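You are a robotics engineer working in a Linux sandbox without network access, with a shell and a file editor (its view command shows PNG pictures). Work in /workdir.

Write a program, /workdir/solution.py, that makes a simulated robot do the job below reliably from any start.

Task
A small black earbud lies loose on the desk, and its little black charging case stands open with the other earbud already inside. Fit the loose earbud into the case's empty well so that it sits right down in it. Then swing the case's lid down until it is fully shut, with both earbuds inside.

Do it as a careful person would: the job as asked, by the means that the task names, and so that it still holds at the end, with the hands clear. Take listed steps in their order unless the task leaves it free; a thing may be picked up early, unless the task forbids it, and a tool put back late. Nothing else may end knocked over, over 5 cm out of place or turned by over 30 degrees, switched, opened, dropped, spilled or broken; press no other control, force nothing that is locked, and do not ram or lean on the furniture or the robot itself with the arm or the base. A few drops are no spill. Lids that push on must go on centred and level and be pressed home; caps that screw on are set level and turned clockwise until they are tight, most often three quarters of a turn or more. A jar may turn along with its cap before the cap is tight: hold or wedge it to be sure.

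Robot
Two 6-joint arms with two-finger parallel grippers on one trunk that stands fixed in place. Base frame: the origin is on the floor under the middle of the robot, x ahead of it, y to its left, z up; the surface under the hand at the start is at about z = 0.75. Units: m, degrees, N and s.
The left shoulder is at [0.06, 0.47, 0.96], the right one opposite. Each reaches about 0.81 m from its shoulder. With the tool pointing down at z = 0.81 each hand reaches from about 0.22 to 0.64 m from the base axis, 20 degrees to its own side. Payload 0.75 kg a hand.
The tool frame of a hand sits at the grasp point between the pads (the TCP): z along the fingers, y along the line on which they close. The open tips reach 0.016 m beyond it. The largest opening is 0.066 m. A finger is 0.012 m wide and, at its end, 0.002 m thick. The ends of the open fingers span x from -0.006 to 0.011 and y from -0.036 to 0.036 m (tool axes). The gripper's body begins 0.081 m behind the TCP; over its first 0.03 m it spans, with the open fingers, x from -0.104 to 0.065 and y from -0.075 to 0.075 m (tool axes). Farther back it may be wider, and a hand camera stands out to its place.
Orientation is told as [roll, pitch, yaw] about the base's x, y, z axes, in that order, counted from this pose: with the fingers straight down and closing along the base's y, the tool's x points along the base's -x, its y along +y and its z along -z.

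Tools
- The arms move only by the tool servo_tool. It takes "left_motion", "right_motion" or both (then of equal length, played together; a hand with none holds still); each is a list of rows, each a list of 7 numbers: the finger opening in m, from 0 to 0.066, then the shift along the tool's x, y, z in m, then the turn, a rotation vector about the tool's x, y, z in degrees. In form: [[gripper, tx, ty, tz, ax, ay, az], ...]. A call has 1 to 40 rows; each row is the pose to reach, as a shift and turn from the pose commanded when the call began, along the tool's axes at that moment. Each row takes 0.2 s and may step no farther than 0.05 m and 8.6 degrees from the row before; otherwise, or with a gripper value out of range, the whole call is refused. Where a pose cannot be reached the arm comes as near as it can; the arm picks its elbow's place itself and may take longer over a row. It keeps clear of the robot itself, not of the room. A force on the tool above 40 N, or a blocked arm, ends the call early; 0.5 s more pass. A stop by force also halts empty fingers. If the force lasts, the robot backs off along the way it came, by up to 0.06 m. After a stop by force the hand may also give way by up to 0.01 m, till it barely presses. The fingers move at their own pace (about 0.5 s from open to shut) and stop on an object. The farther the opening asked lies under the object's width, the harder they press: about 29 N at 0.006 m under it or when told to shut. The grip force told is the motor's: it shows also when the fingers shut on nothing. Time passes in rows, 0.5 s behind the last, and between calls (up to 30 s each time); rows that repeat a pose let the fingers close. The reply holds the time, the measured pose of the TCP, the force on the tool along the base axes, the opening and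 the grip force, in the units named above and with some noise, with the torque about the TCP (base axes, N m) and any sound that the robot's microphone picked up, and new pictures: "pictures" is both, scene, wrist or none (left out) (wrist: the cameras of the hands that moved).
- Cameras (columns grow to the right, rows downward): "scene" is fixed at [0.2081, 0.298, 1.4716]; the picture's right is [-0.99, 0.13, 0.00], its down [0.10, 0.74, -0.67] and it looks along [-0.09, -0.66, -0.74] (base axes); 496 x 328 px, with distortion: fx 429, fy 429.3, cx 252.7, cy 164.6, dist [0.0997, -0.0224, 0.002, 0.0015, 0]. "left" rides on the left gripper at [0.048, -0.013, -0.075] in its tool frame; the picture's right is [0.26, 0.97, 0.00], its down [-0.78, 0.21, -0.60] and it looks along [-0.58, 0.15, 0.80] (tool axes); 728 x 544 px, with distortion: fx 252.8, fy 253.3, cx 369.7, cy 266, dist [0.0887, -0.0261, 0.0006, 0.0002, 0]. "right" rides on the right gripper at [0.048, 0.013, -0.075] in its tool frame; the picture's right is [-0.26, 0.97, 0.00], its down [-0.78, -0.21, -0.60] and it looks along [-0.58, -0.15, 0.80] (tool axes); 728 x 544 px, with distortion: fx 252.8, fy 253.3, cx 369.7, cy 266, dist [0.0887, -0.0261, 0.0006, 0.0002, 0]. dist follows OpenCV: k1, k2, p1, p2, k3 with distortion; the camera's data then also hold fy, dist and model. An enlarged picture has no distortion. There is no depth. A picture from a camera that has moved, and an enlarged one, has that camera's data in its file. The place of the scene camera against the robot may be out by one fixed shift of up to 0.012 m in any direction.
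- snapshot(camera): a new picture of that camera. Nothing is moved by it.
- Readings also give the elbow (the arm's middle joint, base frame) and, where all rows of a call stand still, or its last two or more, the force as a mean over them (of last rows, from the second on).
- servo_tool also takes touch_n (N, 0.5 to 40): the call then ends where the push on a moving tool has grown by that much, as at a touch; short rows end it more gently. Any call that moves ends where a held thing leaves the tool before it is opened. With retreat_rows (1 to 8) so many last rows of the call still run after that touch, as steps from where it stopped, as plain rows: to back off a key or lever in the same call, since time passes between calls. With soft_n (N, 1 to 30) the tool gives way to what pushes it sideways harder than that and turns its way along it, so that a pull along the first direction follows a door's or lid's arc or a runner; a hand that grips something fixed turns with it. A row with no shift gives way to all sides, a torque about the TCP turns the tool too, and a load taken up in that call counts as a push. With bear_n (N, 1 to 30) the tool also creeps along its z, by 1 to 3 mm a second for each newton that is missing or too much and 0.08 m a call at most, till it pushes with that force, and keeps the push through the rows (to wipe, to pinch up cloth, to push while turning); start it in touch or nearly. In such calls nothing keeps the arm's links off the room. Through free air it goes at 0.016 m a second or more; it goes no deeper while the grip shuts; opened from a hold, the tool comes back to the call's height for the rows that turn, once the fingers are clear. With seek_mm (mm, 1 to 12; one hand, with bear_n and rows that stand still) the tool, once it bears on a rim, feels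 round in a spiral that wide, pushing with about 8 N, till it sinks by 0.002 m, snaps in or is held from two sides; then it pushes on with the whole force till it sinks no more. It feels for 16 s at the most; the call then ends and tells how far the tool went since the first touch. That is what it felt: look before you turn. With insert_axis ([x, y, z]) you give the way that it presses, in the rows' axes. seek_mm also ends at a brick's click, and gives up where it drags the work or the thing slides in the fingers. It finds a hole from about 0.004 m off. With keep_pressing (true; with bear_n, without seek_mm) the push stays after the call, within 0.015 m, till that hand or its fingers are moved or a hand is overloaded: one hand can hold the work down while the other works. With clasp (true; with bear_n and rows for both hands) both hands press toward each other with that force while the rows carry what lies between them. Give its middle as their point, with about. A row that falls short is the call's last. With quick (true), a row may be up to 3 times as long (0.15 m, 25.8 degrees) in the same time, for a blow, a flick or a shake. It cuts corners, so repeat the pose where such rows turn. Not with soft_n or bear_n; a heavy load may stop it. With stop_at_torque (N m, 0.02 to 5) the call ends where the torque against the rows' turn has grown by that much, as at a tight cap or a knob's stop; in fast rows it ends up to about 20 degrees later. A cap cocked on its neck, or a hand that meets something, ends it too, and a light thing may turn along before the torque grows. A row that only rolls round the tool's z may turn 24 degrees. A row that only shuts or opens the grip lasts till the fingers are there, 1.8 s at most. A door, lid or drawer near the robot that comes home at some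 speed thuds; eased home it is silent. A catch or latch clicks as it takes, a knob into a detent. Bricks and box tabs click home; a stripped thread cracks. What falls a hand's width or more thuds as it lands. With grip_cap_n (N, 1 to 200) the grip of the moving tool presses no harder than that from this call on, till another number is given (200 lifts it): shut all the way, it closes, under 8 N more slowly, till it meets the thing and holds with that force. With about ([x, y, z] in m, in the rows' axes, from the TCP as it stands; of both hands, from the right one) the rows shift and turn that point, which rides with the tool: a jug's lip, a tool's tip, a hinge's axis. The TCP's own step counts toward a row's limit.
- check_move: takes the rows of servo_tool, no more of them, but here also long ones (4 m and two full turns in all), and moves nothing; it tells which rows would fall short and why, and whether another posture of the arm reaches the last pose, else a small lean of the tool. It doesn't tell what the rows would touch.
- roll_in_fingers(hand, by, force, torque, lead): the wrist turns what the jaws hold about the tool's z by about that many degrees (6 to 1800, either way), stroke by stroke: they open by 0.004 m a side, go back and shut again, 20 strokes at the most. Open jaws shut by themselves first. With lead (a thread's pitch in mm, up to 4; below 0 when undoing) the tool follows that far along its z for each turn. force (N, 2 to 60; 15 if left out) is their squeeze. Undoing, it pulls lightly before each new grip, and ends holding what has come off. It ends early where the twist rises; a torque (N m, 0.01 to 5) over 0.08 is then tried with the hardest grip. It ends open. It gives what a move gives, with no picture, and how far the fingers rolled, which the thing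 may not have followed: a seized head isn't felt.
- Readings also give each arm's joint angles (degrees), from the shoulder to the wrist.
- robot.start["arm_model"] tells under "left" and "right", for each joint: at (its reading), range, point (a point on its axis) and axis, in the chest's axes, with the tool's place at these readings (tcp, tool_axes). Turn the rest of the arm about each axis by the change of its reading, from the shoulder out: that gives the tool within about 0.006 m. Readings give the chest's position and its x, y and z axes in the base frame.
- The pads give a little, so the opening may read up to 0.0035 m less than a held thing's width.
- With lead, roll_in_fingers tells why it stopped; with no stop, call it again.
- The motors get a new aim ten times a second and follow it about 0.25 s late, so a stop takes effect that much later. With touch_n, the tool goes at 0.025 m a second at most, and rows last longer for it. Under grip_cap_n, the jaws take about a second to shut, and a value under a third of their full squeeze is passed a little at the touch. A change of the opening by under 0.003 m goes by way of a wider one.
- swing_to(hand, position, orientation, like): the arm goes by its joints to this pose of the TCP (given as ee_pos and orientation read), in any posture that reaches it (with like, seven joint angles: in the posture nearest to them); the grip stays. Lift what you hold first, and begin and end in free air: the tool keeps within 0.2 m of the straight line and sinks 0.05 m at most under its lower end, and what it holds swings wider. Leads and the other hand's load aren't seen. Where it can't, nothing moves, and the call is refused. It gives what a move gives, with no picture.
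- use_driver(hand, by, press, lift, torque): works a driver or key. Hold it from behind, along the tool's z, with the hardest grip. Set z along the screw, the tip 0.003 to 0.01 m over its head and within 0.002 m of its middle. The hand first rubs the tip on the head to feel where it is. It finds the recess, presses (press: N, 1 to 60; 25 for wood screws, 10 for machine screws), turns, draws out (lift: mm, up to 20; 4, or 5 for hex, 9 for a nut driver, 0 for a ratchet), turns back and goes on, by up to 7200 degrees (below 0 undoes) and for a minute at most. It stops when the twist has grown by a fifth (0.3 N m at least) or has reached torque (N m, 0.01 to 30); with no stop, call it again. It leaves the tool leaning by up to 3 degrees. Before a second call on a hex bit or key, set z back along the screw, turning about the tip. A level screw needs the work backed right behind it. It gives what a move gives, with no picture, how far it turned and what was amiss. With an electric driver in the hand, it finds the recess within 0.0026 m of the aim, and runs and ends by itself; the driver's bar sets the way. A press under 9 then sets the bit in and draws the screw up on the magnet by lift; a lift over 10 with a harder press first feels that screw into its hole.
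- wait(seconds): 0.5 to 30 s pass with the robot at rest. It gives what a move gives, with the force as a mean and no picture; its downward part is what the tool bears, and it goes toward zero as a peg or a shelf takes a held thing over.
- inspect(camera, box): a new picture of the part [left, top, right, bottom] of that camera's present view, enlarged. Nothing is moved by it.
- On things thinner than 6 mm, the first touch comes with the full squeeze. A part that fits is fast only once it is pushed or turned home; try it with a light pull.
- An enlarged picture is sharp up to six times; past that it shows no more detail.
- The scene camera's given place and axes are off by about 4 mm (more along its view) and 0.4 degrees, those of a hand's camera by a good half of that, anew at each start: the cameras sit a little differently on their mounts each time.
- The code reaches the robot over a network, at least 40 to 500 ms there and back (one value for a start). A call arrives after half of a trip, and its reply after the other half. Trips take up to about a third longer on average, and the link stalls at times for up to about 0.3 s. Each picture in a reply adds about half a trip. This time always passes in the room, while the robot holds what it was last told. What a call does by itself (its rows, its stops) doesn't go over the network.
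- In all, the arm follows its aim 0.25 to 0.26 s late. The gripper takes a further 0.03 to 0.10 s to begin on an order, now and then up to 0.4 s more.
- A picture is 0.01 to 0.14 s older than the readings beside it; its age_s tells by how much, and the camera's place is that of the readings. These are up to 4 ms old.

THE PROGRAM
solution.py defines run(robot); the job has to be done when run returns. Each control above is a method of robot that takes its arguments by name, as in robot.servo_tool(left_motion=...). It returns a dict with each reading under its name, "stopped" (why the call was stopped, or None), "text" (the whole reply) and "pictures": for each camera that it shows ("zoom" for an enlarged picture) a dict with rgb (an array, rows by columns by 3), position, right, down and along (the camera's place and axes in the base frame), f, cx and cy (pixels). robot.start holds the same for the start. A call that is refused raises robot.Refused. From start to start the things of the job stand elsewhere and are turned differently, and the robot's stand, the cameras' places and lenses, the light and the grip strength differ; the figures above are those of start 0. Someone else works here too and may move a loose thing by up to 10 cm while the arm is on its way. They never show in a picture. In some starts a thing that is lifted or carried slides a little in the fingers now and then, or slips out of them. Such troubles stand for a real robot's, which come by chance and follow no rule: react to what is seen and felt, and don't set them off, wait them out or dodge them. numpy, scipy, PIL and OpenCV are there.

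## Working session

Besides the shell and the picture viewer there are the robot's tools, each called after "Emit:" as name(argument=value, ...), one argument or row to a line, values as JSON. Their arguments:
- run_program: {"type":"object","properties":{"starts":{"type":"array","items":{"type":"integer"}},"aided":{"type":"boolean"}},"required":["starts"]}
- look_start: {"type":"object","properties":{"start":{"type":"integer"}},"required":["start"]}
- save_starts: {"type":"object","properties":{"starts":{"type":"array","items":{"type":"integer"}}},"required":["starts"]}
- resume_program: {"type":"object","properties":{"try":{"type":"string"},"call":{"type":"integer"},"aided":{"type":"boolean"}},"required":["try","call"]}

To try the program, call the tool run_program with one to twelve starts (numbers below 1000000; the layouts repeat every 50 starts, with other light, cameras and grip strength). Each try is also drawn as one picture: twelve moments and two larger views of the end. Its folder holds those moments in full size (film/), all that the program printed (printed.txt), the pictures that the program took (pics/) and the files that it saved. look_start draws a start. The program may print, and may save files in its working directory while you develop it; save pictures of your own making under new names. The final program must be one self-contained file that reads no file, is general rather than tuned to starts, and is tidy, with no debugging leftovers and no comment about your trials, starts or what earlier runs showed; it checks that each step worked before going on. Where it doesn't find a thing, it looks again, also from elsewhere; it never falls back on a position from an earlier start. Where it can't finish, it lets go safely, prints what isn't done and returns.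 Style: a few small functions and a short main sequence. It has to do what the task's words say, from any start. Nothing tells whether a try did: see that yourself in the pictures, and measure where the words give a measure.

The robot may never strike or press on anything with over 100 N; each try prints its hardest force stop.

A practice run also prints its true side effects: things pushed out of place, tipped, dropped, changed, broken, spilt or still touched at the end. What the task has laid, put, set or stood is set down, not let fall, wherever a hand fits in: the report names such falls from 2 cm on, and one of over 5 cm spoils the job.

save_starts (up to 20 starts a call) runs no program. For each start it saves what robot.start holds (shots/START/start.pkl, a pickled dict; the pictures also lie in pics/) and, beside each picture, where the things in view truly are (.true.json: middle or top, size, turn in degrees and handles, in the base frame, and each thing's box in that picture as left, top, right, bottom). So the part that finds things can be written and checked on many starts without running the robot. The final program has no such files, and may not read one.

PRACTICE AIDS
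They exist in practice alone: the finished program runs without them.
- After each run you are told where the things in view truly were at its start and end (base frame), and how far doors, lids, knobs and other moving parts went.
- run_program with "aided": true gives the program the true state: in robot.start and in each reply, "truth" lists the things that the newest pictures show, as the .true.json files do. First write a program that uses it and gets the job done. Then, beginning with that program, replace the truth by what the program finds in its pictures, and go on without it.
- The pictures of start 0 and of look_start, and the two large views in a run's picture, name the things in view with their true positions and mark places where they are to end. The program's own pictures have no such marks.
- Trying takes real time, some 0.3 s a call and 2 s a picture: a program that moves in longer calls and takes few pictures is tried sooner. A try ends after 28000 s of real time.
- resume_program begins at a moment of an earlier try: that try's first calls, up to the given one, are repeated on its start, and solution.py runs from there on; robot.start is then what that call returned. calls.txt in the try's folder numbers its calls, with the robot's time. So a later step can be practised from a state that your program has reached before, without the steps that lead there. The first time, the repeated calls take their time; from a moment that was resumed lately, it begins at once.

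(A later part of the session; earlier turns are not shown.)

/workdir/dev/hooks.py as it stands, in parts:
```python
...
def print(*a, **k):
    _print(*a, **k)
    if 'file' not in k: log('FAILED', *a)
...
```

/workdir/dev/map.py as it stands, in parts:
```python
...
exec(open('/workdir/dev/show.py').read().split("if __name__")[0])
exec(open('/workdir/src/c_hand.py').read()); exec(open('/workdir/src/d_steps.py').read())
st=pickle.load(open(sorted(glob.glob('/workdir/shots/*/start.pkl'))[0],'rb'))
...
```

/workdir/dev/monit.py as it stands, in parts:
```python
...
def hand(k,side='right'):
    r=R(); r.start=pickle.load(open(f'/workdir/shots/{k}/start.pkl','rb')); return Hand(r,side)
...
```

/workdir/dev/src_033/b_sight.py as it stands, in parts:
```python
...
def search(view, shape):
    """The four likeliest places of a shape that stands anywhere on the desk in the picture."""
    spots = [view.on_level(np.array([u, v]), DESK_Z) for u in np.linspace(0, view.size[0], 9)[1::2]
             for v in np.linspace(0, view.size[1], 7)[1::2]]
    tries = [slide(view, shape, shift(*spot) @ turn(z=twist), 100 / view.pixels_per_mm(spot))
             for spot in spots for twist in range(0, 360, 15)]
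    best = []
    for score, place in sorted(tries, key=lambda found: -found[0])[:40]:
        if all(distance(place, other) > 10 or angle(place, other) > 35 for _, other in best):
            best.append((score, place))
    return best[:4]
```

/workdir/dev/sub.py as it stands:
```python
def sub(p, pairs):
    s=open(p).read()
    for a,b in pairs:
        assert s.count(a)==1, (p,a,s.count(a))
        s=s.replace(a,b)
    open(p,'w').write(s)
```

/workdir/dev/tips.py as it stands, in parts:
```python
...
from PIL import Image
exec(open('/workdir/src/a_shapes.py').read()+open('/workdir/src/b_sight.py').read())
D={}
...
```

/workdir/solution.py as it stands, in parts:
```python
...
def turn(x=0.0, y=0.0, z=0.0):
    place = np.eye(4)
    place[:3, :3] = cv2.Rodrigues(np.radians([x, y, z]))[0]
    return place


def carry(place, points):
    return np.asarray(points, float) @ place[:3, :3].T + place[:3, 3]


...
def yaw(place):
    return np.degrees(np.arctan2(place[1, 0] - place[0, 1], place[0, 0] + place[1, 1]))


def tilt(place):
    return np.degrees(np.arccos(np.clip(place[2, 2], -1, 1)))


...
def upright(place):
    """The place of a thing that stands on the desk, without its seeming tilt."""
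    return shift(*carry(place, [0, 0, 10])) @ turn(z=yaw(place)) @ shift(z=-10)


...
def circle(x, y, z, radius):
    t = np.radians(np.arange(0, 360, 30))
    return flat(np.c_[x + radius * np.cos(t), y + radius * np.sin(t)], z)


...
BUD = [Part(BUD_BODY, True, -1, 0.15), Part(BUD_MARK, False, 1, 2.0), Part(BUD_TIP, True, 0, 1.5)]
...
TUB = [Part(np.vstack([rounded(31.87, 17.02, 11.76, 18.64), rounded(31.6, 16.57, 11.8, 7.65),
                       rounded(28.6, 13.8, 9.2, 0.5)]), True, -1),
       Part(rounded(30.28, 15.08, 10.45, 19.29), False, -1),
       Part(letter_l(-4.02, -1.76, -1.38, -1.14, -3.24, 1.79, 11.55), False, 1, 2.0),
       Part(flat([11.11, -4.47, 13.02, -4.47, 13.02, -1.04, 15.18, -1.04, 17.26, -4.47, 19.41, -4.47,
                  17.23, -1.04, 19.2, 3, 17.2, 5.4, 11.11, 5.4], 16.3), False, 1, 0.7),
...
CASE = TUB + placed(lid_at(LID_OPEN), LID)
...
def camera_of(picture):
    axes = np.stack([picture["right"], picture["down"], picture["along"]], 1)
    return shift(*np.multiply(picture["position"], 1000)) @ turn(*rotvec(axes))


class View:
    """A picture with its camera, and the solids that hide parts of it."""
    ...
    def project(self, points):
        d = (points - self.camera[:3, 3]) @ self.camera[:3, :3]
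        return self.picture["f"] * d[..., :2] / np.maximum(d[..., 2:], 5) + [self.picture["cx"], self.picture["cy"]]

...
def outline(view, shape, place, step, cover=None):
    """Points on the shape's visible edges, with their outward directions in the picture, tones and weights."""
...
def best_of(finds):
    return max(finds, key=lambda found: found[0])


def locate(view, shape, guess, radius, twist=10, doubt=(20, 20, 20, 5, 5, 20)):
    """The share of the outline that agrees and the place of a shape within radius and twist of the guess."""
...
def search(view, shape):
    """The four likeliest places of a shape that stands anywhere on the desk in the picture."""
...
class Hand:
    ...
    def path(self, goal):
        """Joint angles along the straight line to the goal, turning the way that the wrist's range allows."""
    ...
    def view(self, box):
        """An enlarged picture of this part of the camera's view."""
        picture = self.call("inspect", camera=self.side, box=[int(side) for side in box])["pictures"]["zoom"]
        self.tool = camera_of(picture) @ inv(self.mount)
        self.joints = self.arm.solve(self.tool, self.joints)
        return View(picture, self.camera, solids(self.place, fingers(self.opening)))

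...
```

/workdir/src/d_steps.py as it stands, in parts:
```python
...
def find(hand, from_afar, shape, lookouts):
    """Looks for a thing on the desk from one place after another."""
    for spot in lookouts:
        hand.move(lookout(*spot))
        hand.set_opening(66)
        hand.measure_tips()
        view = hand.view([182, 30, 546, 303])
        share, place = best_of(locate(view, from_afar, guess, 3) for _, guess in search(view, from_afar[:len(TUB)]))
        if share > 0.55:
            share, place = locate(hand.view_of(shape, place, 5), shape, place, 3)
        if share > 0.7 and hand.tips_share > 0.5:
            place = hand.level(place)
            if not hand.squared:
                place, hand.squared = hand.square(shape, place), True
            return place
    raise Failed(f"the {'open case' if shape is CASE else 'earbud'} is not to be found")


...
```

```bash
cd /workdir && cat dev/hooks.py; cp solution.py dev/final_038.py
```

```text
# ================= dev hooks
import pickle as _pk, time as _time
np.set_printoptions(precision=2, suppress=True, linewidth=200)
_out = open('log.txt', 'w'); _views = []; _moves = []; _state = {}
def log(*a):
    print('%6.1f' % _state.get('t', 0), '#%d' % _state.get('n', 0), *a, file=_out); _out.flush()
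def P(place): return '[%.1f %.1f %.1f | %.1f %.1f %.1f]' % (*place[:3, 3], *rotvec(place))
def H(place): return '[%.1f %.1f %.1f | yaw %.1f tilt %.1f]' % (*place[:3, 3], yaw(place @ DOWN), tilt(place @ DOWN))
class _Robot:
    def __init__(s, r): s._r = r; s.start = r.start; s.Refused = r.Refused
    def __getattr__(s, name):
        f = getattr(s._r, name)
        def g(**kw):
            r = f(**kw); _state['n'] = _state.get('n', 0) + 1
            if 't' in r: _state['t'] = r['t']; _state['reply'] = r
            if r.get('stopped'): log('STOPPED', r['stopped'], '|', r['text'][:600].replace('\n', ' / '))
            if name == 'check_move': log('check', len(list(kw.values())[0]), 'rows', r['text'][:420].replace('\n', ' / '))
            for line in r.get('text', '').split('\n'):
                if any(w in line.lower() for w in ('sound', 'click', 'thud', 'heard', 'slip', 'slid')) and not line.startswith('truth'): log('SOUND', line[:200], '|', repr(r.get('heard')))
            if r.get('truth') and r.get('pictures'):
                T = {t['name']: t for t in r['truth']}; _state['truth'] = T
                e, c, l = T.get('left earbud'), T.get('earbud case'), T.get('earbud case lid')
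                log('   truth', e and (e.get('centre'), e.get('yaw'), e.get('tilt')), c and (c.get('centre'), c.get('yaw'), c.get('tilt')), l and l.get('now'))
            return r
        return g
_move = Hand.move
def _mv(s, goal, *a, **k):
    d = distance(s.place, goal); way = s.path(goal); _move(s, goal, *a, **k)
    _moves.append(dict(side=s.side, start=way[0], a=way[-2], b=way[-1], got=s.joints.copy(), touching=bool(k.get('touching')), t=_state.get('t'), J=s.arm.forward(s.joints)[1],
                       friction=s.arm.friction.copy()))
    log('move', s.side[0], H(goal), 'd %.1f' % d, 'err', s.place[:3, 3] - goal[:3, 3], rotvec(s.place @ inv(goal)), 'F', _state['reply'][s.side + '_wrist_force'])
Hand.move = _mv
_so = Hand.set_opening
def _s(s, o, *a, **k):
    _so(s, o, *a, **k); log('opening', o, '->', s.opening, _state['reply'][s.side + '_gripper_force'], H(s.place))
Hand.set_opening = _s
def _rec(kind, view, shape, guess, res):
    key = id(view.picture)
    ok, enc = cv2.imencode('.jpg', view.picture['rgb'][..., ::-1], [cv2.IMWRITE_JPEG_QUALITY, 97])
    _views.append(dict(kind=kind, n=_state.get('n', 0), pic={k: v for k, v in view.picture.items() if k != 'rgb'}, jpg=enc, camera=view.camera.copy(), hidden=list(view.hidden),
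                       shape=[tuple(p) for p in shape], guess=guess, res=res, truth={k: v for k, v in _state.get('truth', {}).items() if 'earbud' in k}))
_locate = locate
def locate(view, shape, guess, *a, **k):
    res = _locate(view, shape, guess, *a, **k); _rec('locate', view, shape, guess, res)
    log('locate v%d' % (len(_views) - 1), len(shape), 'share %.2f' % res[0], P(res[1]), 'vs guess', P(inv(guess) @ res[1]))
    return res
_search = search
def search(view, shape, *a, **k):
    t = _time.process_time(); res = _search(view, shape, *a, **k); _rec('search', view, shape, None, res[0])
    log('search v%d' % (len(_views) - 1), len(shape), '%.1fs' % (_time.process_time() - t), *['%.2f %s' % (s, P(p)) for s, p in res[:4]])
    return res
_print = print
def print(*a, **k):
    _print(*a, **k)
    if 'file' not in k: log('FAILED', *a)
_look_into = look_into
def look_into(hand, case):
    c, off = _look_into(hand, case); log('in well', 'None' if off is None else '1 ' + P(off)); return c, off
_lih = look_in_hand
def look_in_hand(hand):
    _lih(hand); log('held', P(hand.held))
    if _state.get('case') is not None: log('off', P(inv(_state.pop('case') @ WELL) @ hand.place @ hand.held))
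_lac = look_at_case
def look_at_case(hand, case, radius):
    c = _lac(hand, case, radius); _state['case'] = c if radius < 10 else None; return c
_og = other_grip
def other_grip(hand, bud, case):
    g = _og(hand, bud, case); log('other grip', hand.side, g is not None and (H(bud @ g), 'room %.1f' % room(hand, g, bud, case))); return g
_run = run
def run(robot):
    try: _run(_Robot(robot))
    except Exception:
        import traceback; log(traceback.format_exc()); raise
    finally: _pk.dump(_views, open('views.pkl', 'wb')); _pk.dump(_moves, open('moves.pkl', 'wb'))
```

```bash
cd /workdir && cat > dev/off21.py <<'E'
import sys, json, numpy as np, cv2
sys.path.insert(0, '.')
import solution as S
from PIL import Image
def load(n, d='runs/038_start2021/pics/'):
    p = json.load(open(d + '%03d_zoom.json' % n)); p['rgb'] = np.array(Image.open(d + '%03d_zoom.png' % n).convert('RGB')); return p
outs = []
for far, near in ((6, 7), (16, 17), (40, 41)):
    p = load(far); v = S.View(p, S.camera_of(p))
    share, place = S.best_of(S.locate(v, S.CASE, g, 3) for _, g in S.search(v, S.CASE[:len(S.TUB)]))
    p = load(near); v = S.View(p, S.camera_of(p))
    s2, pl = S.locate(v, S.CASE, place, 3)
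    print(far, round(share, 2), place[:3, 3].round(1), round(S.tilt(place), 1), '|', round(s2, 2), pl[:3, 3].round(1), round(S.tilt(pl), 1))
    im = p['rgb'].copy()
    pts = S.outline(v, S.CASE, pl, 4)[0]
    for u in v.project(S.carry(pl, pts)): cv2.circle(im, tuple(int(x) for x in u), 1, (0, 255, 0), -1)
    outs.append(cv2.resize(im, (640, 480)))
Image.fromarray(np.hstack(outs)).save('/tmp/m.png')
E
python3 dev/off21.py
```

```text
6 0.62 [ 229.2 -195.8  742.8] 1.5 | 0.69 [ 229.7 -195.3  745.1] 1.4
16 0.75 [ 227.8 -193.3  743.7] 2.5 | 0.79 [ 228.4 -194.   745.6] 1.3
40 0.39 [278.5 -45.3 778.8] 9.7 | 0.35 [280.6 -42.5 778.5] 6.0
```

View /tmp/m.png

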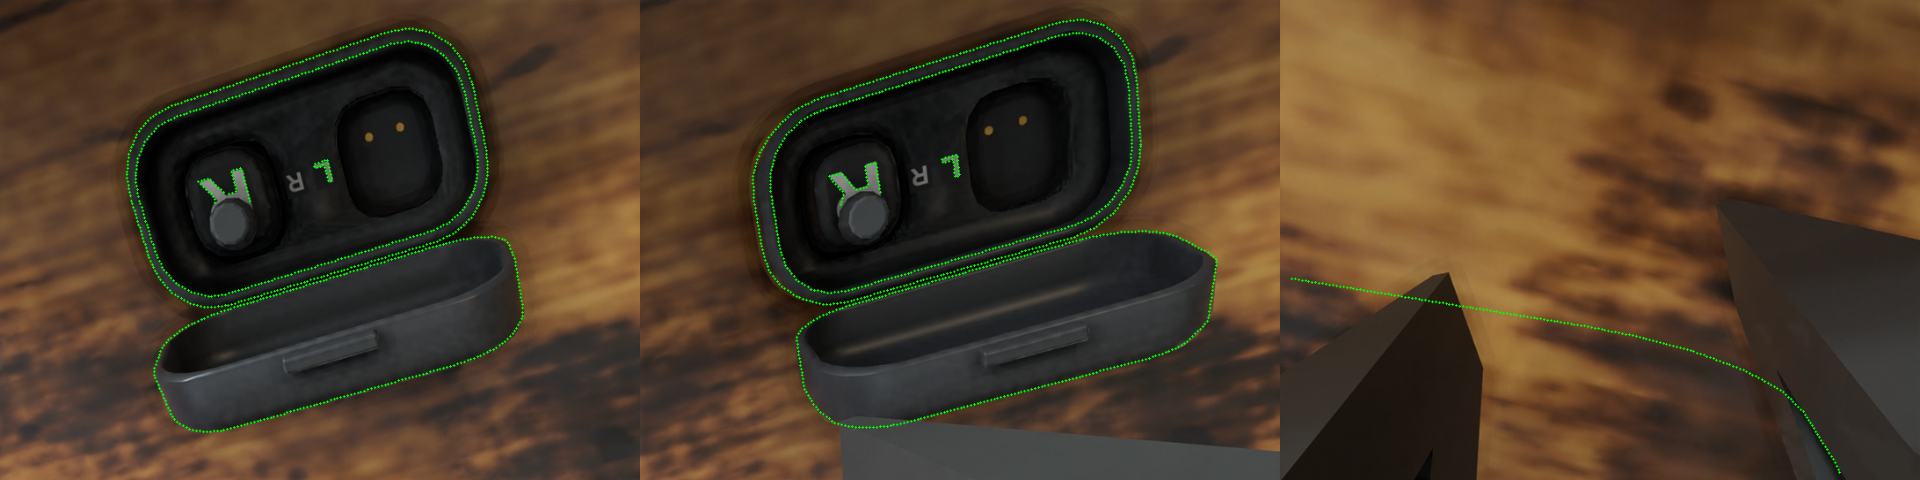

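```bash
cd /workdir && cat dev/shares.py | head -30; python3 - <<'E'
import glob, re, numpy as np
far, near, other, shut = [], [], [], []
for f in sorted(glob.glob('runs/03[4-7]_*/log.txt')):
    L = open(f).read().split('\n')
    for i, l in enumerate(L):
        m = re.search(r'search v\d+ 5 ', l)
        if m:
            loc = [re.search(r'locate v\d+ (\d+) share ([\d.]+) \[([-\d. ]+)\|', x) for x in L[i+1:i+6]]
            cand = [(float(x.group(2)), np.array(x.group(3).split(), float)) for x in loc[:4] if x and x.group(1) == '6']
            b = max(cand, key=lambda c: c[0])
            far.append((b[0], f))
            other += [(c[0], f) for c in cand if np.linalg.norm(c[1][:2] - b[1][:2]) > 25]
            if loc[4] and loc[4].group(1) == '6': near.append((float(loc[4].group(2)), f[5:18]))
print('far best', sorted(x[0] for x in far))
print('near', sorted(near)[:12], len(near))
print('other candidates', sorted(x[0] for x in other)[-12:], len(other))
E
```

```text
import re,glob,sys,numpy as np
from collections import defaultdict
S=defaultdict(list)
for f in sorted(sum([glob.glob(f'runs/{p}_*/log.txt') for p in sys.argv[1:]],[])):
    last_search=-9; name=f.split('/')[1]
    for l in open(f,errors='ignore'):
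        m=re.search(r'#(\d+) search',l)
        if m: last_search=int(m[1])
        m=re.search(r'#(\d+) locate v(\d+) (\d) share ([\d.]+) \[(.*?)\] vs guess \[(.*?)\]',l)
        if not m: continue
        n,v,k,sh=int(m[1]),m[2],int(m[3]),float(m[4]); p=[float(x) for x in m[5].replace('|','').split()]
        stage='far' if n==last_search else 'zoom' if n==last_search+1 else 'look'
        if k==6: ok=abs(p[5]+90)<15 and 200<p[0]<310 and -235<p[1]<-115; S[('case',stage,ok)].append((sh,name,v))
        if k==1: S[('shut',stage,True)].append((sh,name,v))
        if k==3 and stage!='far': S[('bud',stage,sh>0.68)].append((sh,name,v))
for key in sorted(S):
    L=sorted(S[key],reverse=not key[2]); print(key,len(L),'median %.2f'%np.median([x[0] for x in L]),' '.join('%.2f(%s v%s)'%(s,n.replace('_start',':'),v) for s,n,v in L[:6]))
far best [0.61, 0.67, 0.73, 0.77, 0.77, 0.78, 0.8, 0.8, 0.81, 0.81, 0.81, 0.82, 0.82, 0.82, 0.83, 0.83, 0.84, 0.84, 0.84, 0.84, 0.84, 0.84, 0.84, 0.84, 0.84, 0.85, 0.85, 0.85, 0.85, 0.85, 0.85, 0.85, 0.85, 0.85, 0.86, 0.86, 0.86, 0.87, 0.87, 0.87, 0.87, 0.87, 0.88, 0.9]
near [(0.69, '037_start1036'), (0.75, '035_start41/l'), (0.77, '035_start40/l'), (0.8, '036_start1008'), (0.8, '037_start1036'), (0.81, '035_start41/l'), (0.81, '036_start1004'), (0.81, '036_start1006'), (0.82, '036_start1006'), (0.82, '036_start1012'), (0.82, '037_start1032'), (0.83, '036_start1010')] 37
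other candidates [0.46, 0.47, 0.48, 0.5, 0.51, 0.51, 0.52, 0.52, 0.52, 0.52, 0.55, 0.55] 53
```

```bash
cd /workdir && python3 dev/shares.py 02? 03[0-7] | cut -c1-260
```

```text
('bud', 'look', False) 279 median 0.31 0.63(028:217 v19) 0.61(034:40 v19) 0.61(028:217 v21) 0.60(030:217 v19) 0.57(028:217 v23) 0.48(036:1004 v18)
('bud', 'look', True) 1762 median 0.96 0.71(023:12 v89) 0.71(024:119 v25) 0.72(024:119 v24) 0.74(023:38 v17) 0.76(023:38 v16) 0.76(023:38 v18)
('bud', 'zoom', False) 163 median 0.46 0.63(028:201 v24) 0.61(029:265 v350) 0.61(029:265 v170) 0.60(031:268 v28) 0.60(029:265 v200) 0.58(023:39 v167)
('bud', 'zoom', True) 206 median 0.97 0.73(022:61 v13) 0.74(023:38 v13) 0.78(023:29 v19) 0.81(020:25 v13) 0.84(037:1026 v16) 0.86(020:25 v30)
('case', 'far', False) 422 median 0.47 0.69(035:41 v3) 0.69(027:134 v3) 0.68(022:61 v19) 0.67(035:41 v31) 0.66(036:1024 v3) 0.66(028:215 v26)
('case', 'far', True) 191 median 0.84 0.30(037:1026 v5) 0.31(028:213 v5) 0.31(029:251 v36) 0.31(036:1004 v5) 0.31(036:1016 v4) 0.31(036:1019 v5)
('case', 'look', False) 3 median 0.81 0.82(020:25 v15) 0.81(034:40 v191) 0.79(034:40 v193)
('case', 'look', True) 957 median 0.85 0.29(020:25 v14) 0.59(031:284 v25) 0.60(031:284 v26) 0.67(028:215 v18) 0.68(027:130 v32) 0.68(035:41 v15)
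('case', 'zoom', False) 1 median 0.69 0.69(037:1036 v6)
('case', 'zoom', True) 174 median 0.82 0.71(034:40 v201) 0.73(023:39 v150) 0.73(026:168 v26) 0.74(024:121 v5) 0.74(034:40 v254) 0.75(022:54 v5)
('shut', 'look', True) 87 median 0.88 0.79(037:1029 v33) 0.80(037:1032 v97) 0.82(022:56 v46) 0.82(024:126 v37) 0.83(022:58 v50) 0.83(028:201 v66)
```

```bash
cd /workdir && grep -E "search|locate" runs/037_start1036/log.txt | head -22 | cut -c1-210; python3 dev/show.py 037_start1036 3 500 5 6 13
```

```text
   9.1 #4 locate v0 4 share 0.77 [268.7 -191.6 893.5 | 0.2 -164.7 0.6] vs guess [-1.0 0.5 6.3 | 0.0 0.0 -0.0]
   9.1 #5 search v1 5 4.4s 0.39 [192.3 -144.6 750.0 | 0.0 0.0 135.0] 0.39 [192.3 -144.6 750.0 | 0.0 0.0 -45.0] 0.38 [284.9 -157.6 750.0 | 0.0 0.0 90.0] 0.38 [300.0 -176.0 750.0 | -0.0 -0.0 -165.0]
   9.1 #5 locate v2 6 share 0.23 [190.4 -141.9 742.0 | 4.8 -0.3 136.8] vs guess [3.3 -0.6 -8.0 | 1.2 -3.5 1.8]
   9.1 #5 locate v3 6 share 0.24 [192.6 -145.4 765.9 | -3.2 4.3 -42.8] vs guess [0.7 -0.3 15.9 | -4.5 2.7 2.2]
   9.1 #5 locate v4 6 share 0.61 [289.8 -159.9 735.8 | -7.4 -9.8 96.7] vs guess [-2.2 -4.8 -14.2 | -10.8 -1.5 7.0]
   9.1 #5 locate v5 6 share 0.40 [304.0 -173.9 748.5 | 10.0 0.5 -176.3] vs guess [-4.4 -1.0 -1.5 | 0.5 6.5 -11.6]
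   9.1 #6 locate v6 6 share 0.69 [289.6 -161.8 739.4 | -12.5 -3.6 96.3] vs guess [-1.8 -0.3 3.6 | 1.1 7.0 0.3]
  26.0 #8 locate v7 4 share 0.99 [270.4 -80.6 900.0 | -0.1 -165.0 0.5] vs guess [-1.0 0.5 6.3 | 0.0 0.0 -0.0]
  26.0 #9 search v8 5 4.5s 0.45 [298.5 -152.8 750.0 | 0.0 0.0 -75.0] 0.45 [298.5 -152.8 750.0 | 0.0 0.0 105.0] 0.39 [310.3 -137.8 750.0 | 0.0 0.0 180.0] 0.39 [311.3 -143.4 750.0 | 0.0 0.0 0.0]
  26.0 #9 locate v9 6 share 0.84 [300.6 -158.9 739.0 | -0.9 -3.5 -84.0] vs guess [6.4 0.4 -11.0 | 1.3 -3.0 -9.0]
  26.0 #9 locate v10 6 share 0.58 [298.2 -158.5 741.7 | 0.3 5.3 95.7] vs guess [-5.4 1.8 -8.3 | 3.9 2.7 -9.2]
  26.0 #9 locate v11 6 share 0.44 [314.3 -144.8 739.2 | -6.5 3.9 177.4] vs guess [-4.0 7.0 -10.8 | 2.5 4.2 -2.4]
  26.0 #9 locate v12 6 share 0.35 [305.7 -138.5 765.5 | -1.4 7.7 7.4] vs guess [-5.6 4.9 15.5 | -1.4 7.7 7.4]
  26.0 #10 locate v13 6 share 0.80 [301.2 -158.4 740.4 | 0.0 -4.2 -84.0] vs guess [-0.3 0.7 1.4 | 1.0 0.1 -0.1]
  40.7 #12 locate v14 6 share 0.80 [288.2 -154.4 738.1 | 0.2 -1.7 -83.5] vs guess [1.1 -6.6 0.7 | 1.2 -1.0 0.6]
  45.8 #14 locate v15 6 share 0.77 [284.8 -151.3 740.1 | -0.4 -1.5 -88.8] vs guess [-3.9 -1.8 2.0 | 0.7 -1.3 1.0]
  45.8 #15 locate v16 3 share 0.27 [285.1 -134.4 764.8 | 21.1 -25.1 -85.2] vs guess [-0.6 1.5 20.6 | 29.7 -2.8 1.5]
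  53.2 #17 search v17 3 4.5s 0.73 [226.8 -92.4 750.0 | -0.0 -0.0 -105.0] 0.58 [281.2 -26.4 750.0 | -0.0 -0.0 -90.0] 0.56 [226.5 -85.6 750.0 | 0.0 0.0 0.0] 0.54 [278.3 -159.0 750.0 | 0.0 0.0 90.0]
  53.2 #17 locate v18 3 share 0.88 [226.6 -95.0 739.5 | 3.8 0.9 -106.7] vs guess [2.6 0.5 -10.5 | 1.4 3.1 -1.7]
  53.2 #17 locate v19 3 share 0.52 [280.9 -25.8 744.1 | -1.5 1.0 -88.1] vs guess [-0.6 -0.3 -5.9 | -1.6 -0.3 1.8]
  53.2 #17 locate v20 3 share 0.59 [225.5 -89.1 735.5 | 3.1 -2.9 1.6] vs guess [-1.0 -3.6 -14.5 | 3.1 -2.9 1.6]
  53.2 #17 locate v21 3 share 0.56 [274.3 -139.5 781.9 | -0.0 -0.6 64.4] vs guess [19.5 4.1 31.9 | -0.4 -0.4 -25.6]
```

View /tmp/m.png

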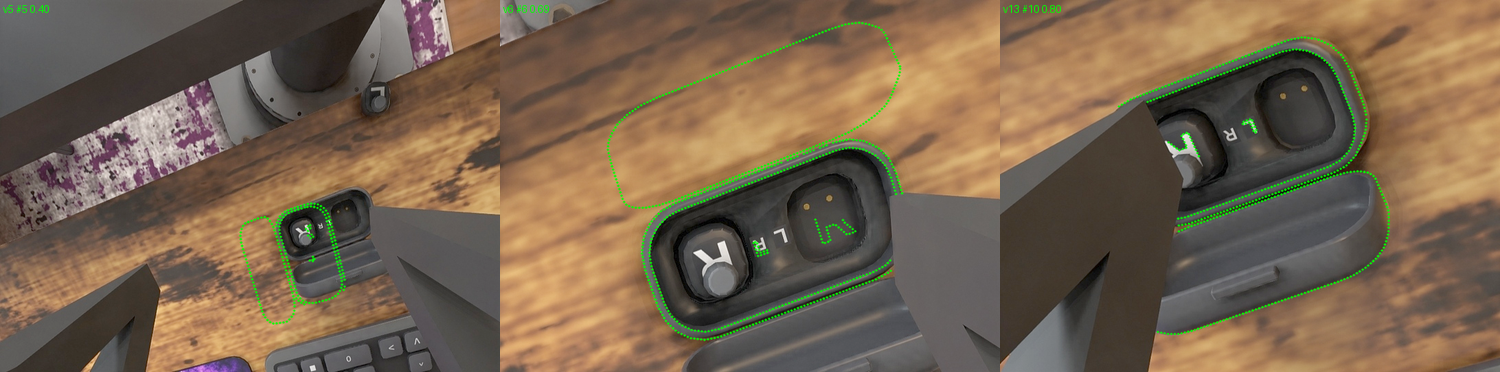

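```bash
cd /workdir && nproc && cat > dev/twin.py <<'E'
import sys, glob, pickle, numpy as np, cv2
sys.path.insert(0, '.')
import solution as S
from multiprocessing import Pool
cv2.setNumThreads(1)
def job(f):
    try: V = pickle.load(open(f, 'rb'))
    except Exception: return []
    out = []
    for i, r in enumerate(V):
        if r['kind'] != 'search': continue
        isbud = len(r['shape']) == 3
        if isbud and '/03' not in f: continue
        shape = S.FAR_BUD if isbud else S.CASE
        c = [x['res'] for x in V[i + 1:i + 5] if x['kind'] == 'locate' and x['n'] == r['n']]
        if not c: continue
        share, place = S.best_of(c)
        p = dict(r['pic']); p['rgb'] = cv2.imdecode(r['jpg'], 1)[..., ::-1]
        v = S.View(p, r['camera'], r['hidden'])
        s2, p2 = S.locate(v, shape, S.upright(place) @ S.turn(z=180), 3)
        out.append((isbud, f.split('/')[1], i, round(share, 2), round(S.yaw(place)), round(s2, 2), round(S.yaw(p2)), place[:2, 3].round()))
    return out
if __name__ == '__main__':
    R = sum(Pool(4).map(job, sorted(glob.glob('runs/0[23]?_*/views.pkl')), 1), [])
    pickle.dump(R, open('/tmp/twin.pkl', 'wb'))
    C = [r for r in R if not r[0]]; B = [r for r in R if r[0]]
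    print(len(C), 'case searches;', len(B), 'bud searches')
    print('case: first fit wrong or weak'); [print(' ', r[1:]) for r in C if abs(r[4] + 88) > 15 or r[3] < 0.7]
    print('case: least leads of a right fit over its twin', sorted(round(r[3] - r[5], 2) for r in C if abs(r[4] + 88) <= 15)[:10])
    print('bud: twin wins'); [print(' ', r[1:]) for r in B if r[5] > r[3] and r[5] > 0.55]
E
timeout 560 python3 dev/twin.py
```

```text
2
175 case searches; 90 bud searches
case: first fit wrong or weak
  ('024_start121', 1, np.float64(0.64), -88, np.float64(0.58), 91, array([ 225., -197.]))
  ('031_start271', 28, np.float64(0.64), -88, np.float64(0.55), 91, array([ 226., -198.]))
  ('031_start284', 18, np.float64(0.68), -98, np.float64(0.59), 82, array([ 222., -140.]))
  ('034_start40', 196, np.float64(0.67), -85, np.float64(0.46), 96, array([ 302., -135.]))
  ('037_start1036', 1, np.float64(0.61), 97, np.float64(0.79), -83, array([ 290., -160.]))
case: least leads of a right fit over its twin [np.float64(0.06), np.float64(0.09), np.float64(0.09), np.float64(0.11), np.float64(0.12), np.float64(0.13), np.float64(0.14), np.float64(0.17), np.float64(0.17), np.float64(0.18)]
bud: twin wins
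  ('036_start1024', 11, np.float64(0.63), 178, np.float64(0.64), -2, array([ 185., -149.]))
```

```bash
cd /workdir && cp -r src dev/src_038 && python3 - <<'E'
exec(open('dev/sub.py').read())
sub('src/b_sight.py', [("""            best.append((score, place))
    return best[:4]""", """            best.append((score, place))
    return best[:4]


def discover(view, shape):
    \"\"\"The share that agrees and the place of a shape on the desk, which may look much alike both ways round.\"\"\"
    share, place = best_of(locate(view, shape, guess, 3) for _, guess in search(view, shape[:len(TUB)]))
    return best_of([(share, place), locate(view, shape, upright(place) @ turn(z=180), 3)])""")])
sub('src/d_steps.py', [("""        view = hand.view([182, 30, 546, 303])
        share, place = best_of(locate(view, from_afar, guess, 3) for _, guess in search(view, from_afar[:len(TUB)]))
""", """        share, place = discover(hand.view([182, 30, 546, 303]), from_afar)
"""), ("""        if share > 0.7 and hand.tips_share > 0.5:""", """        if share > (0.7 if shape is BUD else 0.64) and hand.tips_share > 0.5:""")])
E
./build.sh final; diff dev/final_038.py solution.py; awk 'length>120' solution.py | wc -l; python3 -c "import solution"
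```

```text
867 solution.py
350a351,356
> def discover(view, shape):
>     """The share that agrees and the place of a shape on the desk, which may look much alike both ways round."""
>     share, place = best_of(locate(view, shape, guess, 3) for _, guess in search(view, shape[:len(TUB)]))
>     return best_of([(share, place), locate(view, shape, upright(place) @ turn(z=180), 3)])
> 
> 
585,586c591
<         view = hand.view([182, 30, 546, 303])
<         share, place = best_of(locate(view, from_afar, guess, 3) for _, guess in search(view, from_afar[:len(TUB)]))
---
>         share, place = discover(hand.view([182, 30, 546, 303]), from_afar)
589c594
<         if share > 0.7 and hand.tips_share > 0.5:
---
>         if share > (0.7 if shape is BUD else 0.64) and hand.tips_share > 0.5:
0
```

Emit:
run_program(
  starts=[3001,3005,3012,3016,3021,3023,3028,3036,3039,3043,3044,3048],
  aided=false,
)

```text
start 3001: the program ran to its end; ended at 246 s after 100 calls; force stops 0; side effects: none; picture: runs/039_start3001/film.png
truly, at the start (base frame, m): left earbud middle [0.313, 0.082, 0.759], turned 60.0 degrees; left earbud well top [0.28, -0.135, 0.754], turned -88.0 degrees; earbud case lid middle [0.309, -0.15, 0.784], turned to 105.0 degrees (shut 0.0, open 105.0); keyboard space key middle [0.393, 0.064, 0.759], slid to -0.0 (shut 0.0, open 0.002); keyboard right alt key middle [0.389, -0.01, 0.759], slid to -0.0 (shut 0.0, open 0.002); keyboard m key middle [0.41, 0.035, 0.759], slid to -0.0 (shut 0.0, open 0.002); keyboard comma key middle [0.409, 0.016, 0.759], slid to -0.0 (shut 0.0, open 0.002); keyboard n key middle [0.411, 0.053, 0.759], slid to -0.0 (shut 0.0, open 0.002); keyboard dot key middle [0.408, -0.002, 0.759], slid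 to -0.0 (shut 0.0, open 0.002); upper mouse button middle [0.474, -0.408, 0.813], slid to -0.0 (shut 0.0, open 0.001); keyboard b key middle [0.412, 0.072, 0.759], slid to -0.0 (shut 0.0, open 0.002); keyboard slash key middle [0.407, -0.021, 0.759], slid to -0.0 (shut 0.0, open 0.002); keyboard k key middle [0.428, 0.025, 0.759], slid to -0.0 (shut 0.0, open 0.002); keyboard menu key middle [0.387, -0.038, 0.759], slid to -0.0 (shut 0.0, open 0.002); keyboard j key middle [0.429, 0.043, 0.759], slid to -0.0 (shut 0.0, open 0.002); keyboard l key middle [0.427, 0.006, 0.759], slid to -0.0 (shut 0.0, open 0.002)
truly, at the end (base frame, m): left earbud middle [0.277, -0.135, 0.763], turned -89.0 degrees; left earbud well top [0.277, -0.135, 0.754], turned -86.0 degrees; earbud case lid middle [0.277, -0.15, 0.777], turned to -0.0 degrees (shut 0.0, open 105.0); cord sleeve middle [0.316, 0.349, 0.758], turned -87.0 degrees; keyboard control key middle [0.4, 0.184, 0.759], slid to -0.0 (shut 0.0, open 0.002); keyboard function key middle [0.398, 0.158, 0.759], slid to -0.0 (shut 0.0, open 0.002); keyboard shift key middle [0.418, 0.176, 0.759], slid to -0.0 (shut 0.0, open 0.002); keyboard alt key middle [0.397, 0.135, 0.759], slid to -0.0 (shut 0.0, open 0.002); headphone lead middle [0.403, 0.353, 0.758]; earbud case middle [0.277, -0.149, 0.759], turned -88.0 degrees; keyboard caps lock key middle [0.437, 0.179, 0.759], slid to -0.0 (shut 0.0, open 0.002); keyboard z key middle [0.416, 0.146, 0.759], slid to -0.0 (shut 0.0, open 0.002); keyboard a key middle [0.435, 0.154, 0.759], slid to -0.0 (shut 0.0, open 0.002); keyboard x key middle [0.415, 0.127, 0.759], slid to -0.0 (shut 0.0, open 0.002); keyboard tab key middle [0.455, 0.181, 0.759], slid to -0.0 (shut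 0.0, open 0.002); keyboard s key middle [0.434, 0.135, 0.759], slid to -0.0 (shut 0.0, open 0.002)
truly, parts that move: earbud case lid turns from 0 (shut) to 105 (open) degrees: 105 at the start, -0 to 105 on the way, -0 at the end; keyboard space key slides from 0 (shut) to 2 (open) mm: -0 at the start, -0 to -0 on the way, -0 at the end; keyboard right alt key slides from 0 (shut) to 2 (open) mm: -0 at the start, -0 to -0 on the way, -0 at the end; keyboard m key slides from 0 (shut) to 2 (open) mm: -0 at the start, -0 to -0 on the way, -0 at the end; keyboard comma key slides from 0 (shut) to 2 (open) mm: -0 at the start, -0 to -0 on the way, -0 at the end; keyboard n key slides from 0 (shut) to 2 (open) mm: -0 at the start, -0 to -0 on the way, -0 at the end; keyboard dot key slides from 0 (shut) to 2 (open) mm: -0 at the start, -0 to -0 on the way, -0 at the end; upper mouse button slides from 0 (shut) to 1 (open) mm: -0 at the start, -0 to -0 on the way, -0 at the end

start 3005: the program ran to its end; ended at 181 s after 93 calls; force stops 0; side effects: none; picture: runs/039_start3005/film.png
truly, at the start (base frame, m): left earbud middle [0.262, 0.078, 0.759], turned 175.0 degrees; left earbud well top [0.28, -0.135, 0.754], turned -88.0 degrees; earbud case lid middle [0.309, -0.15, 0.784], turned to 105.0 degrees (shut 0.0, open 105.0); left monitor power button middle [0.493, -0.266, 1.101], slid to -0.0 (shut 0.0, open 0.002); upper mouse button middle [0.474, -0.408, 0.813], slid to -0.0 (shut 0.0, open 0.001); right monitor middle [0.356, -0.529, 1.235], turned to -0.0 degrees (shut 0.0, open 14.0); upright mouse middle [0.448, -0.395, 0.792], turned -102.0 degrees; lower mouse button middle [0.471, -0.421, 0.791], slid to -0.0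 (shut 0.0, open 0.001); mouse mat middle [0.446, -0.363, 0.751], turned -94.0 degrees; keyboard right alt key middle [0.389, -0.01, 0.759], slid to -0.0 (shut 0.0, open 0.002); left monitor middle [0.535, -0.027, 1.23], turned to -0.0 degrees (shut 0.0, open 14.0); speaker louder button middle [0.619, -0.282, 0.965], slid to -0.0 (shut 0.0, open 0.001); keyboard space key middle [0.393, 0.064, 0.759], slid to -0.0 (shut 0.0, open 0.002); keyboard menu key middle [0.387, -0.038, 0.759], slid to -0.0 (shut 0.0, open 0.002); keyboard comma key middle [0.409, 0.016, 0.759], slid to -0.0 (shut 0.0, open 0.002); keyboard dot key middle [0.408, -0.002, 0.759], slid to -0.0 (shut 0.0, open 0.002)
truly, at the end (base frame, m): left earbud middle [0.276, -0.135, 0.763], turned -90.0 degrees; left earbud well top [0.276, -0.133, 0.754], turned -89.0 degrees; earbud case lid middle [0.276, -0.148, 0.777], turned to -0.0 degrees (shut 0.0, open 105.0); cord sleeve middle [0.316, 0.349, 0.758], turned -87.0 degrees; keyboard control key middle [0.4, 0.184, 0.759], slid to -0.0 (shut 0.0, open 0.002); right earbud middle [0.275, -0.163, 0.763], turned -92.0 degrees; keyboard function key middle [0.398, 0.158, 0.759], slid to -0.0 (shut 0.0, open 0.002); keyboard shift key middle [0.418, 0.176, 0.759], slid to -0.0 (shut 0.0, open 0.002); headphone lead middle [0.403, 0.353, 0.758]; keyboard alt key middle [0.397, 0.135, 0.759], slid to -0.0 (shut 0.0, open 0.002); earbud case middle [0.276, -0.148, 0.759], turned -91.0 degrees; keyboard caps lock key middle [0.437, 0.179, 0.759], slid to -0.0 (shut 0.0, open 0.002); keyboard z key middle [0.416, 0.146, 0.759], slid to -0.0 (shut 0.0, open 0.002); keyboard a key middle [0.435, 0.154, 0.759], slid to -0.0 (shut 0.0, open 0.002); keyboard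 x key middle [0.415, 0.127, 0.759], slid to -0.0 (shut 0.0, open 0.002); keyboard tab key middle [0.455, 0.181, 0.759], slid to -0.0 (shut 0.0, open 0.002)
truly, parts that move: earbud case lid turns from 0 (shut) to 105 (open) degrees: 105 at the start, -0 to 105 on the way, -0 at the end; left monitor power button slides from 0 (shut) to 2 (open) mm: -0 at the start, -0 to -0 on the way, -0 at the end; upper mouse button slides from 0 (shut) to 1 (open) mm: -0 at the start, -0 to -0 on the way, -0 at the end; right monitor turns from 0 (shut) to 14 (open) degrees: -0 at the start, -0 to -0 on the way, -0 at the end; lower mouse button slides from 0 (shut) to 1 (open) mm: -0 at the start, -0 to -0 on the way, -0 at the end; keyboard right alt key slides from 0 (shut) to 2 (open) mm: -0 at the start, -0 to -0 on the way, -0 at the end; left monitor turns from 0 (shut) to 14 (open) degrees: -0 at the start, -0 to -0 on the way, -0 at the end; speaker louder button slides from 0 (shut) to 1 (open) mm: -0 at the start, -0 to -0 on the way, -0 at the end

start 3012: the program ran to its end; ended at 211 s after 95 calls; force stops 0; side effects: none; picture: runs/039_start3012/film.png
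truly, at the start (base frame, m): left earbud middle [0.281, -0.005, 0.759], turned -43.0 degrees; left earbud well top [0.28, -0.135, 0.754], turned -88.0 degrees; earbud case lid middle [0.309, -0.15, 0.784], turned to 105.0 degrees (shut 0.0, open 105.0); left monitor power button middle [0.493, -0.266, 1.101], slid to -0.0 (shut 0.0, open 0.002); keyboard right alt key middle [0.389, -0.01, 0.759], slid to -0.0 (shut 0.0, open 0.002); keyboard comma key middle [0.409, 0.016, 0.759], slid to -0.0 (shut 0.0, open 0.002); keyboard dot key middle [0.408, -0.002, 0.759], slid to -0.0 (shut 0.0, open 0.002); keyboard m key middle [0.41, 0.035, 0.759], slid to -0.0 (shut 0.0, open 0.002); keyboard space key middle [0.393, 0.064, 0.759], slid to -0.0 (shut 0.0, open 0.002); keyboard menu key middle [0.387, -0.038, 0.759], slid to -0.0 (shut 0.0, open 0.002); keyboard slash key middle [0.407, -0.021, 0.759], slid to -0.0 (shut 0.0, open 0.002); keyboard n key middle [0.411, 0.053, 0.759], slid to -0.0 (shut 0.0, open 0.002); keyboard l key middle [0.427, 0.006, 0.759], slid to -0.0 (shut 0.0, open 0.002); keyboard k key middle [0.428, 0.025, 0.759], slid to -0.0 (shut 0.0, open 0.002); keyboard semicolon key middle [0.426, -0.012, 0.759], slid to -0.0 (shut 0.0, open 0.002); keyboard j key middle [0.429, 0.043, 0.759], slid to -0.0 (shut 0.0, open 0.002)
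truly, at the end (base frame, m): left earbud middle [0.28, -0.134, 0.763], turned -90.0 degrees; left earbud well top [0.28, -0.132, 0.754], turned -89.0 degrees; earbud case lid middle [0.28, -0.147, 0.777], turned to -0.0 degrees (shut 0.0, open 105.0); cord sleeve middle [0.316, 0.349, 0.758], turned -87.0 degrees; keyboard control key middle [0.4, 0.184, 0.759], slid to -0.0 (shut 0.0, open 0.002); right earbud middle [0.28, -0.162, 0.763], turned -90.0 degrees; keyboard function key middle [0.398, 0.158, 0.759], slid to -0.0 (shut 0.0, open 0.002); keyboard shift key middle [0.418, 0.176, 0.759], slid to -0.0 (shut 0.0, open 0.002); headphone lead middle [0.403, 0.353, 0.758]; earbud case middle [0.28, -0.147, 0.759], turned -91.0 degrees; keyboard alt key middle [0.397, 0.135, 0.759], slid to -0.0 (shut 0.0, open 0.002); keyboard caps lock key middle [0.437, 0.179, 0.759], slid to -0.0 (shut 0.0, open 0.002); keyboard z key middle [0.416, 0.146, 0.759], slid to -0.0 (shut 0.0, open 0.002); keyboard a key middle [0.435, 0.154, 0.759], slid to -0.0 (shut 0.0, open 0.002); keyboard x key middle [0.415, 0.127, 0.759], slid to -0.0 (shut 0.0, open 0.002); keyboard tab key middle [0.455, 0.181, 0.759], slid to -0.0 (shut 0.0, open 0.002)
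truly, parts that move: earbud case lid turns from 0 (shut) to 105 (open) degrees: 105 at the start, -0 to 105 on the way, -0 at the end; left monitor power button slides from 0 (shut) to 2 (open) mm: -0 at the start, -0 to -0 on the way, -0 at the end; keyboard right alt key slides from 0 (shut) to 2 (open) mm: -0 at the start, -0 to -0 on the way, -0 at the end; keyboard comma key slides from 0 (shut) to 2 (open) mm: -0 at the start, -0 to -0 on the way, -0 at the end; keyboard dot key slides from 0 (shut) to 2 (open) mm: -0 at the start, -0 to -0 on the way, -0 at the end; keyboard m key slides from 0 (shut) to 2 (open) mm: -0 at the start, -0 to -0 on the way, -0 at the end; keyboard space key slides from 0 (shut) to 2 (open) mm: -0 at the start, -0 to -0 on the way, -0 at the end; keyboard menu key slides from 0 (shut) to 2 (open) mm: -0 at the start, -0 to -0 on the way, -0 at the end
Trouble: the earbud is not to be seen as and where it should be

start 3016: the program ran to its end; ended at 147 s after 69 calls; force stops 0; side effects: none; picture: runs/039_start3016/film.png
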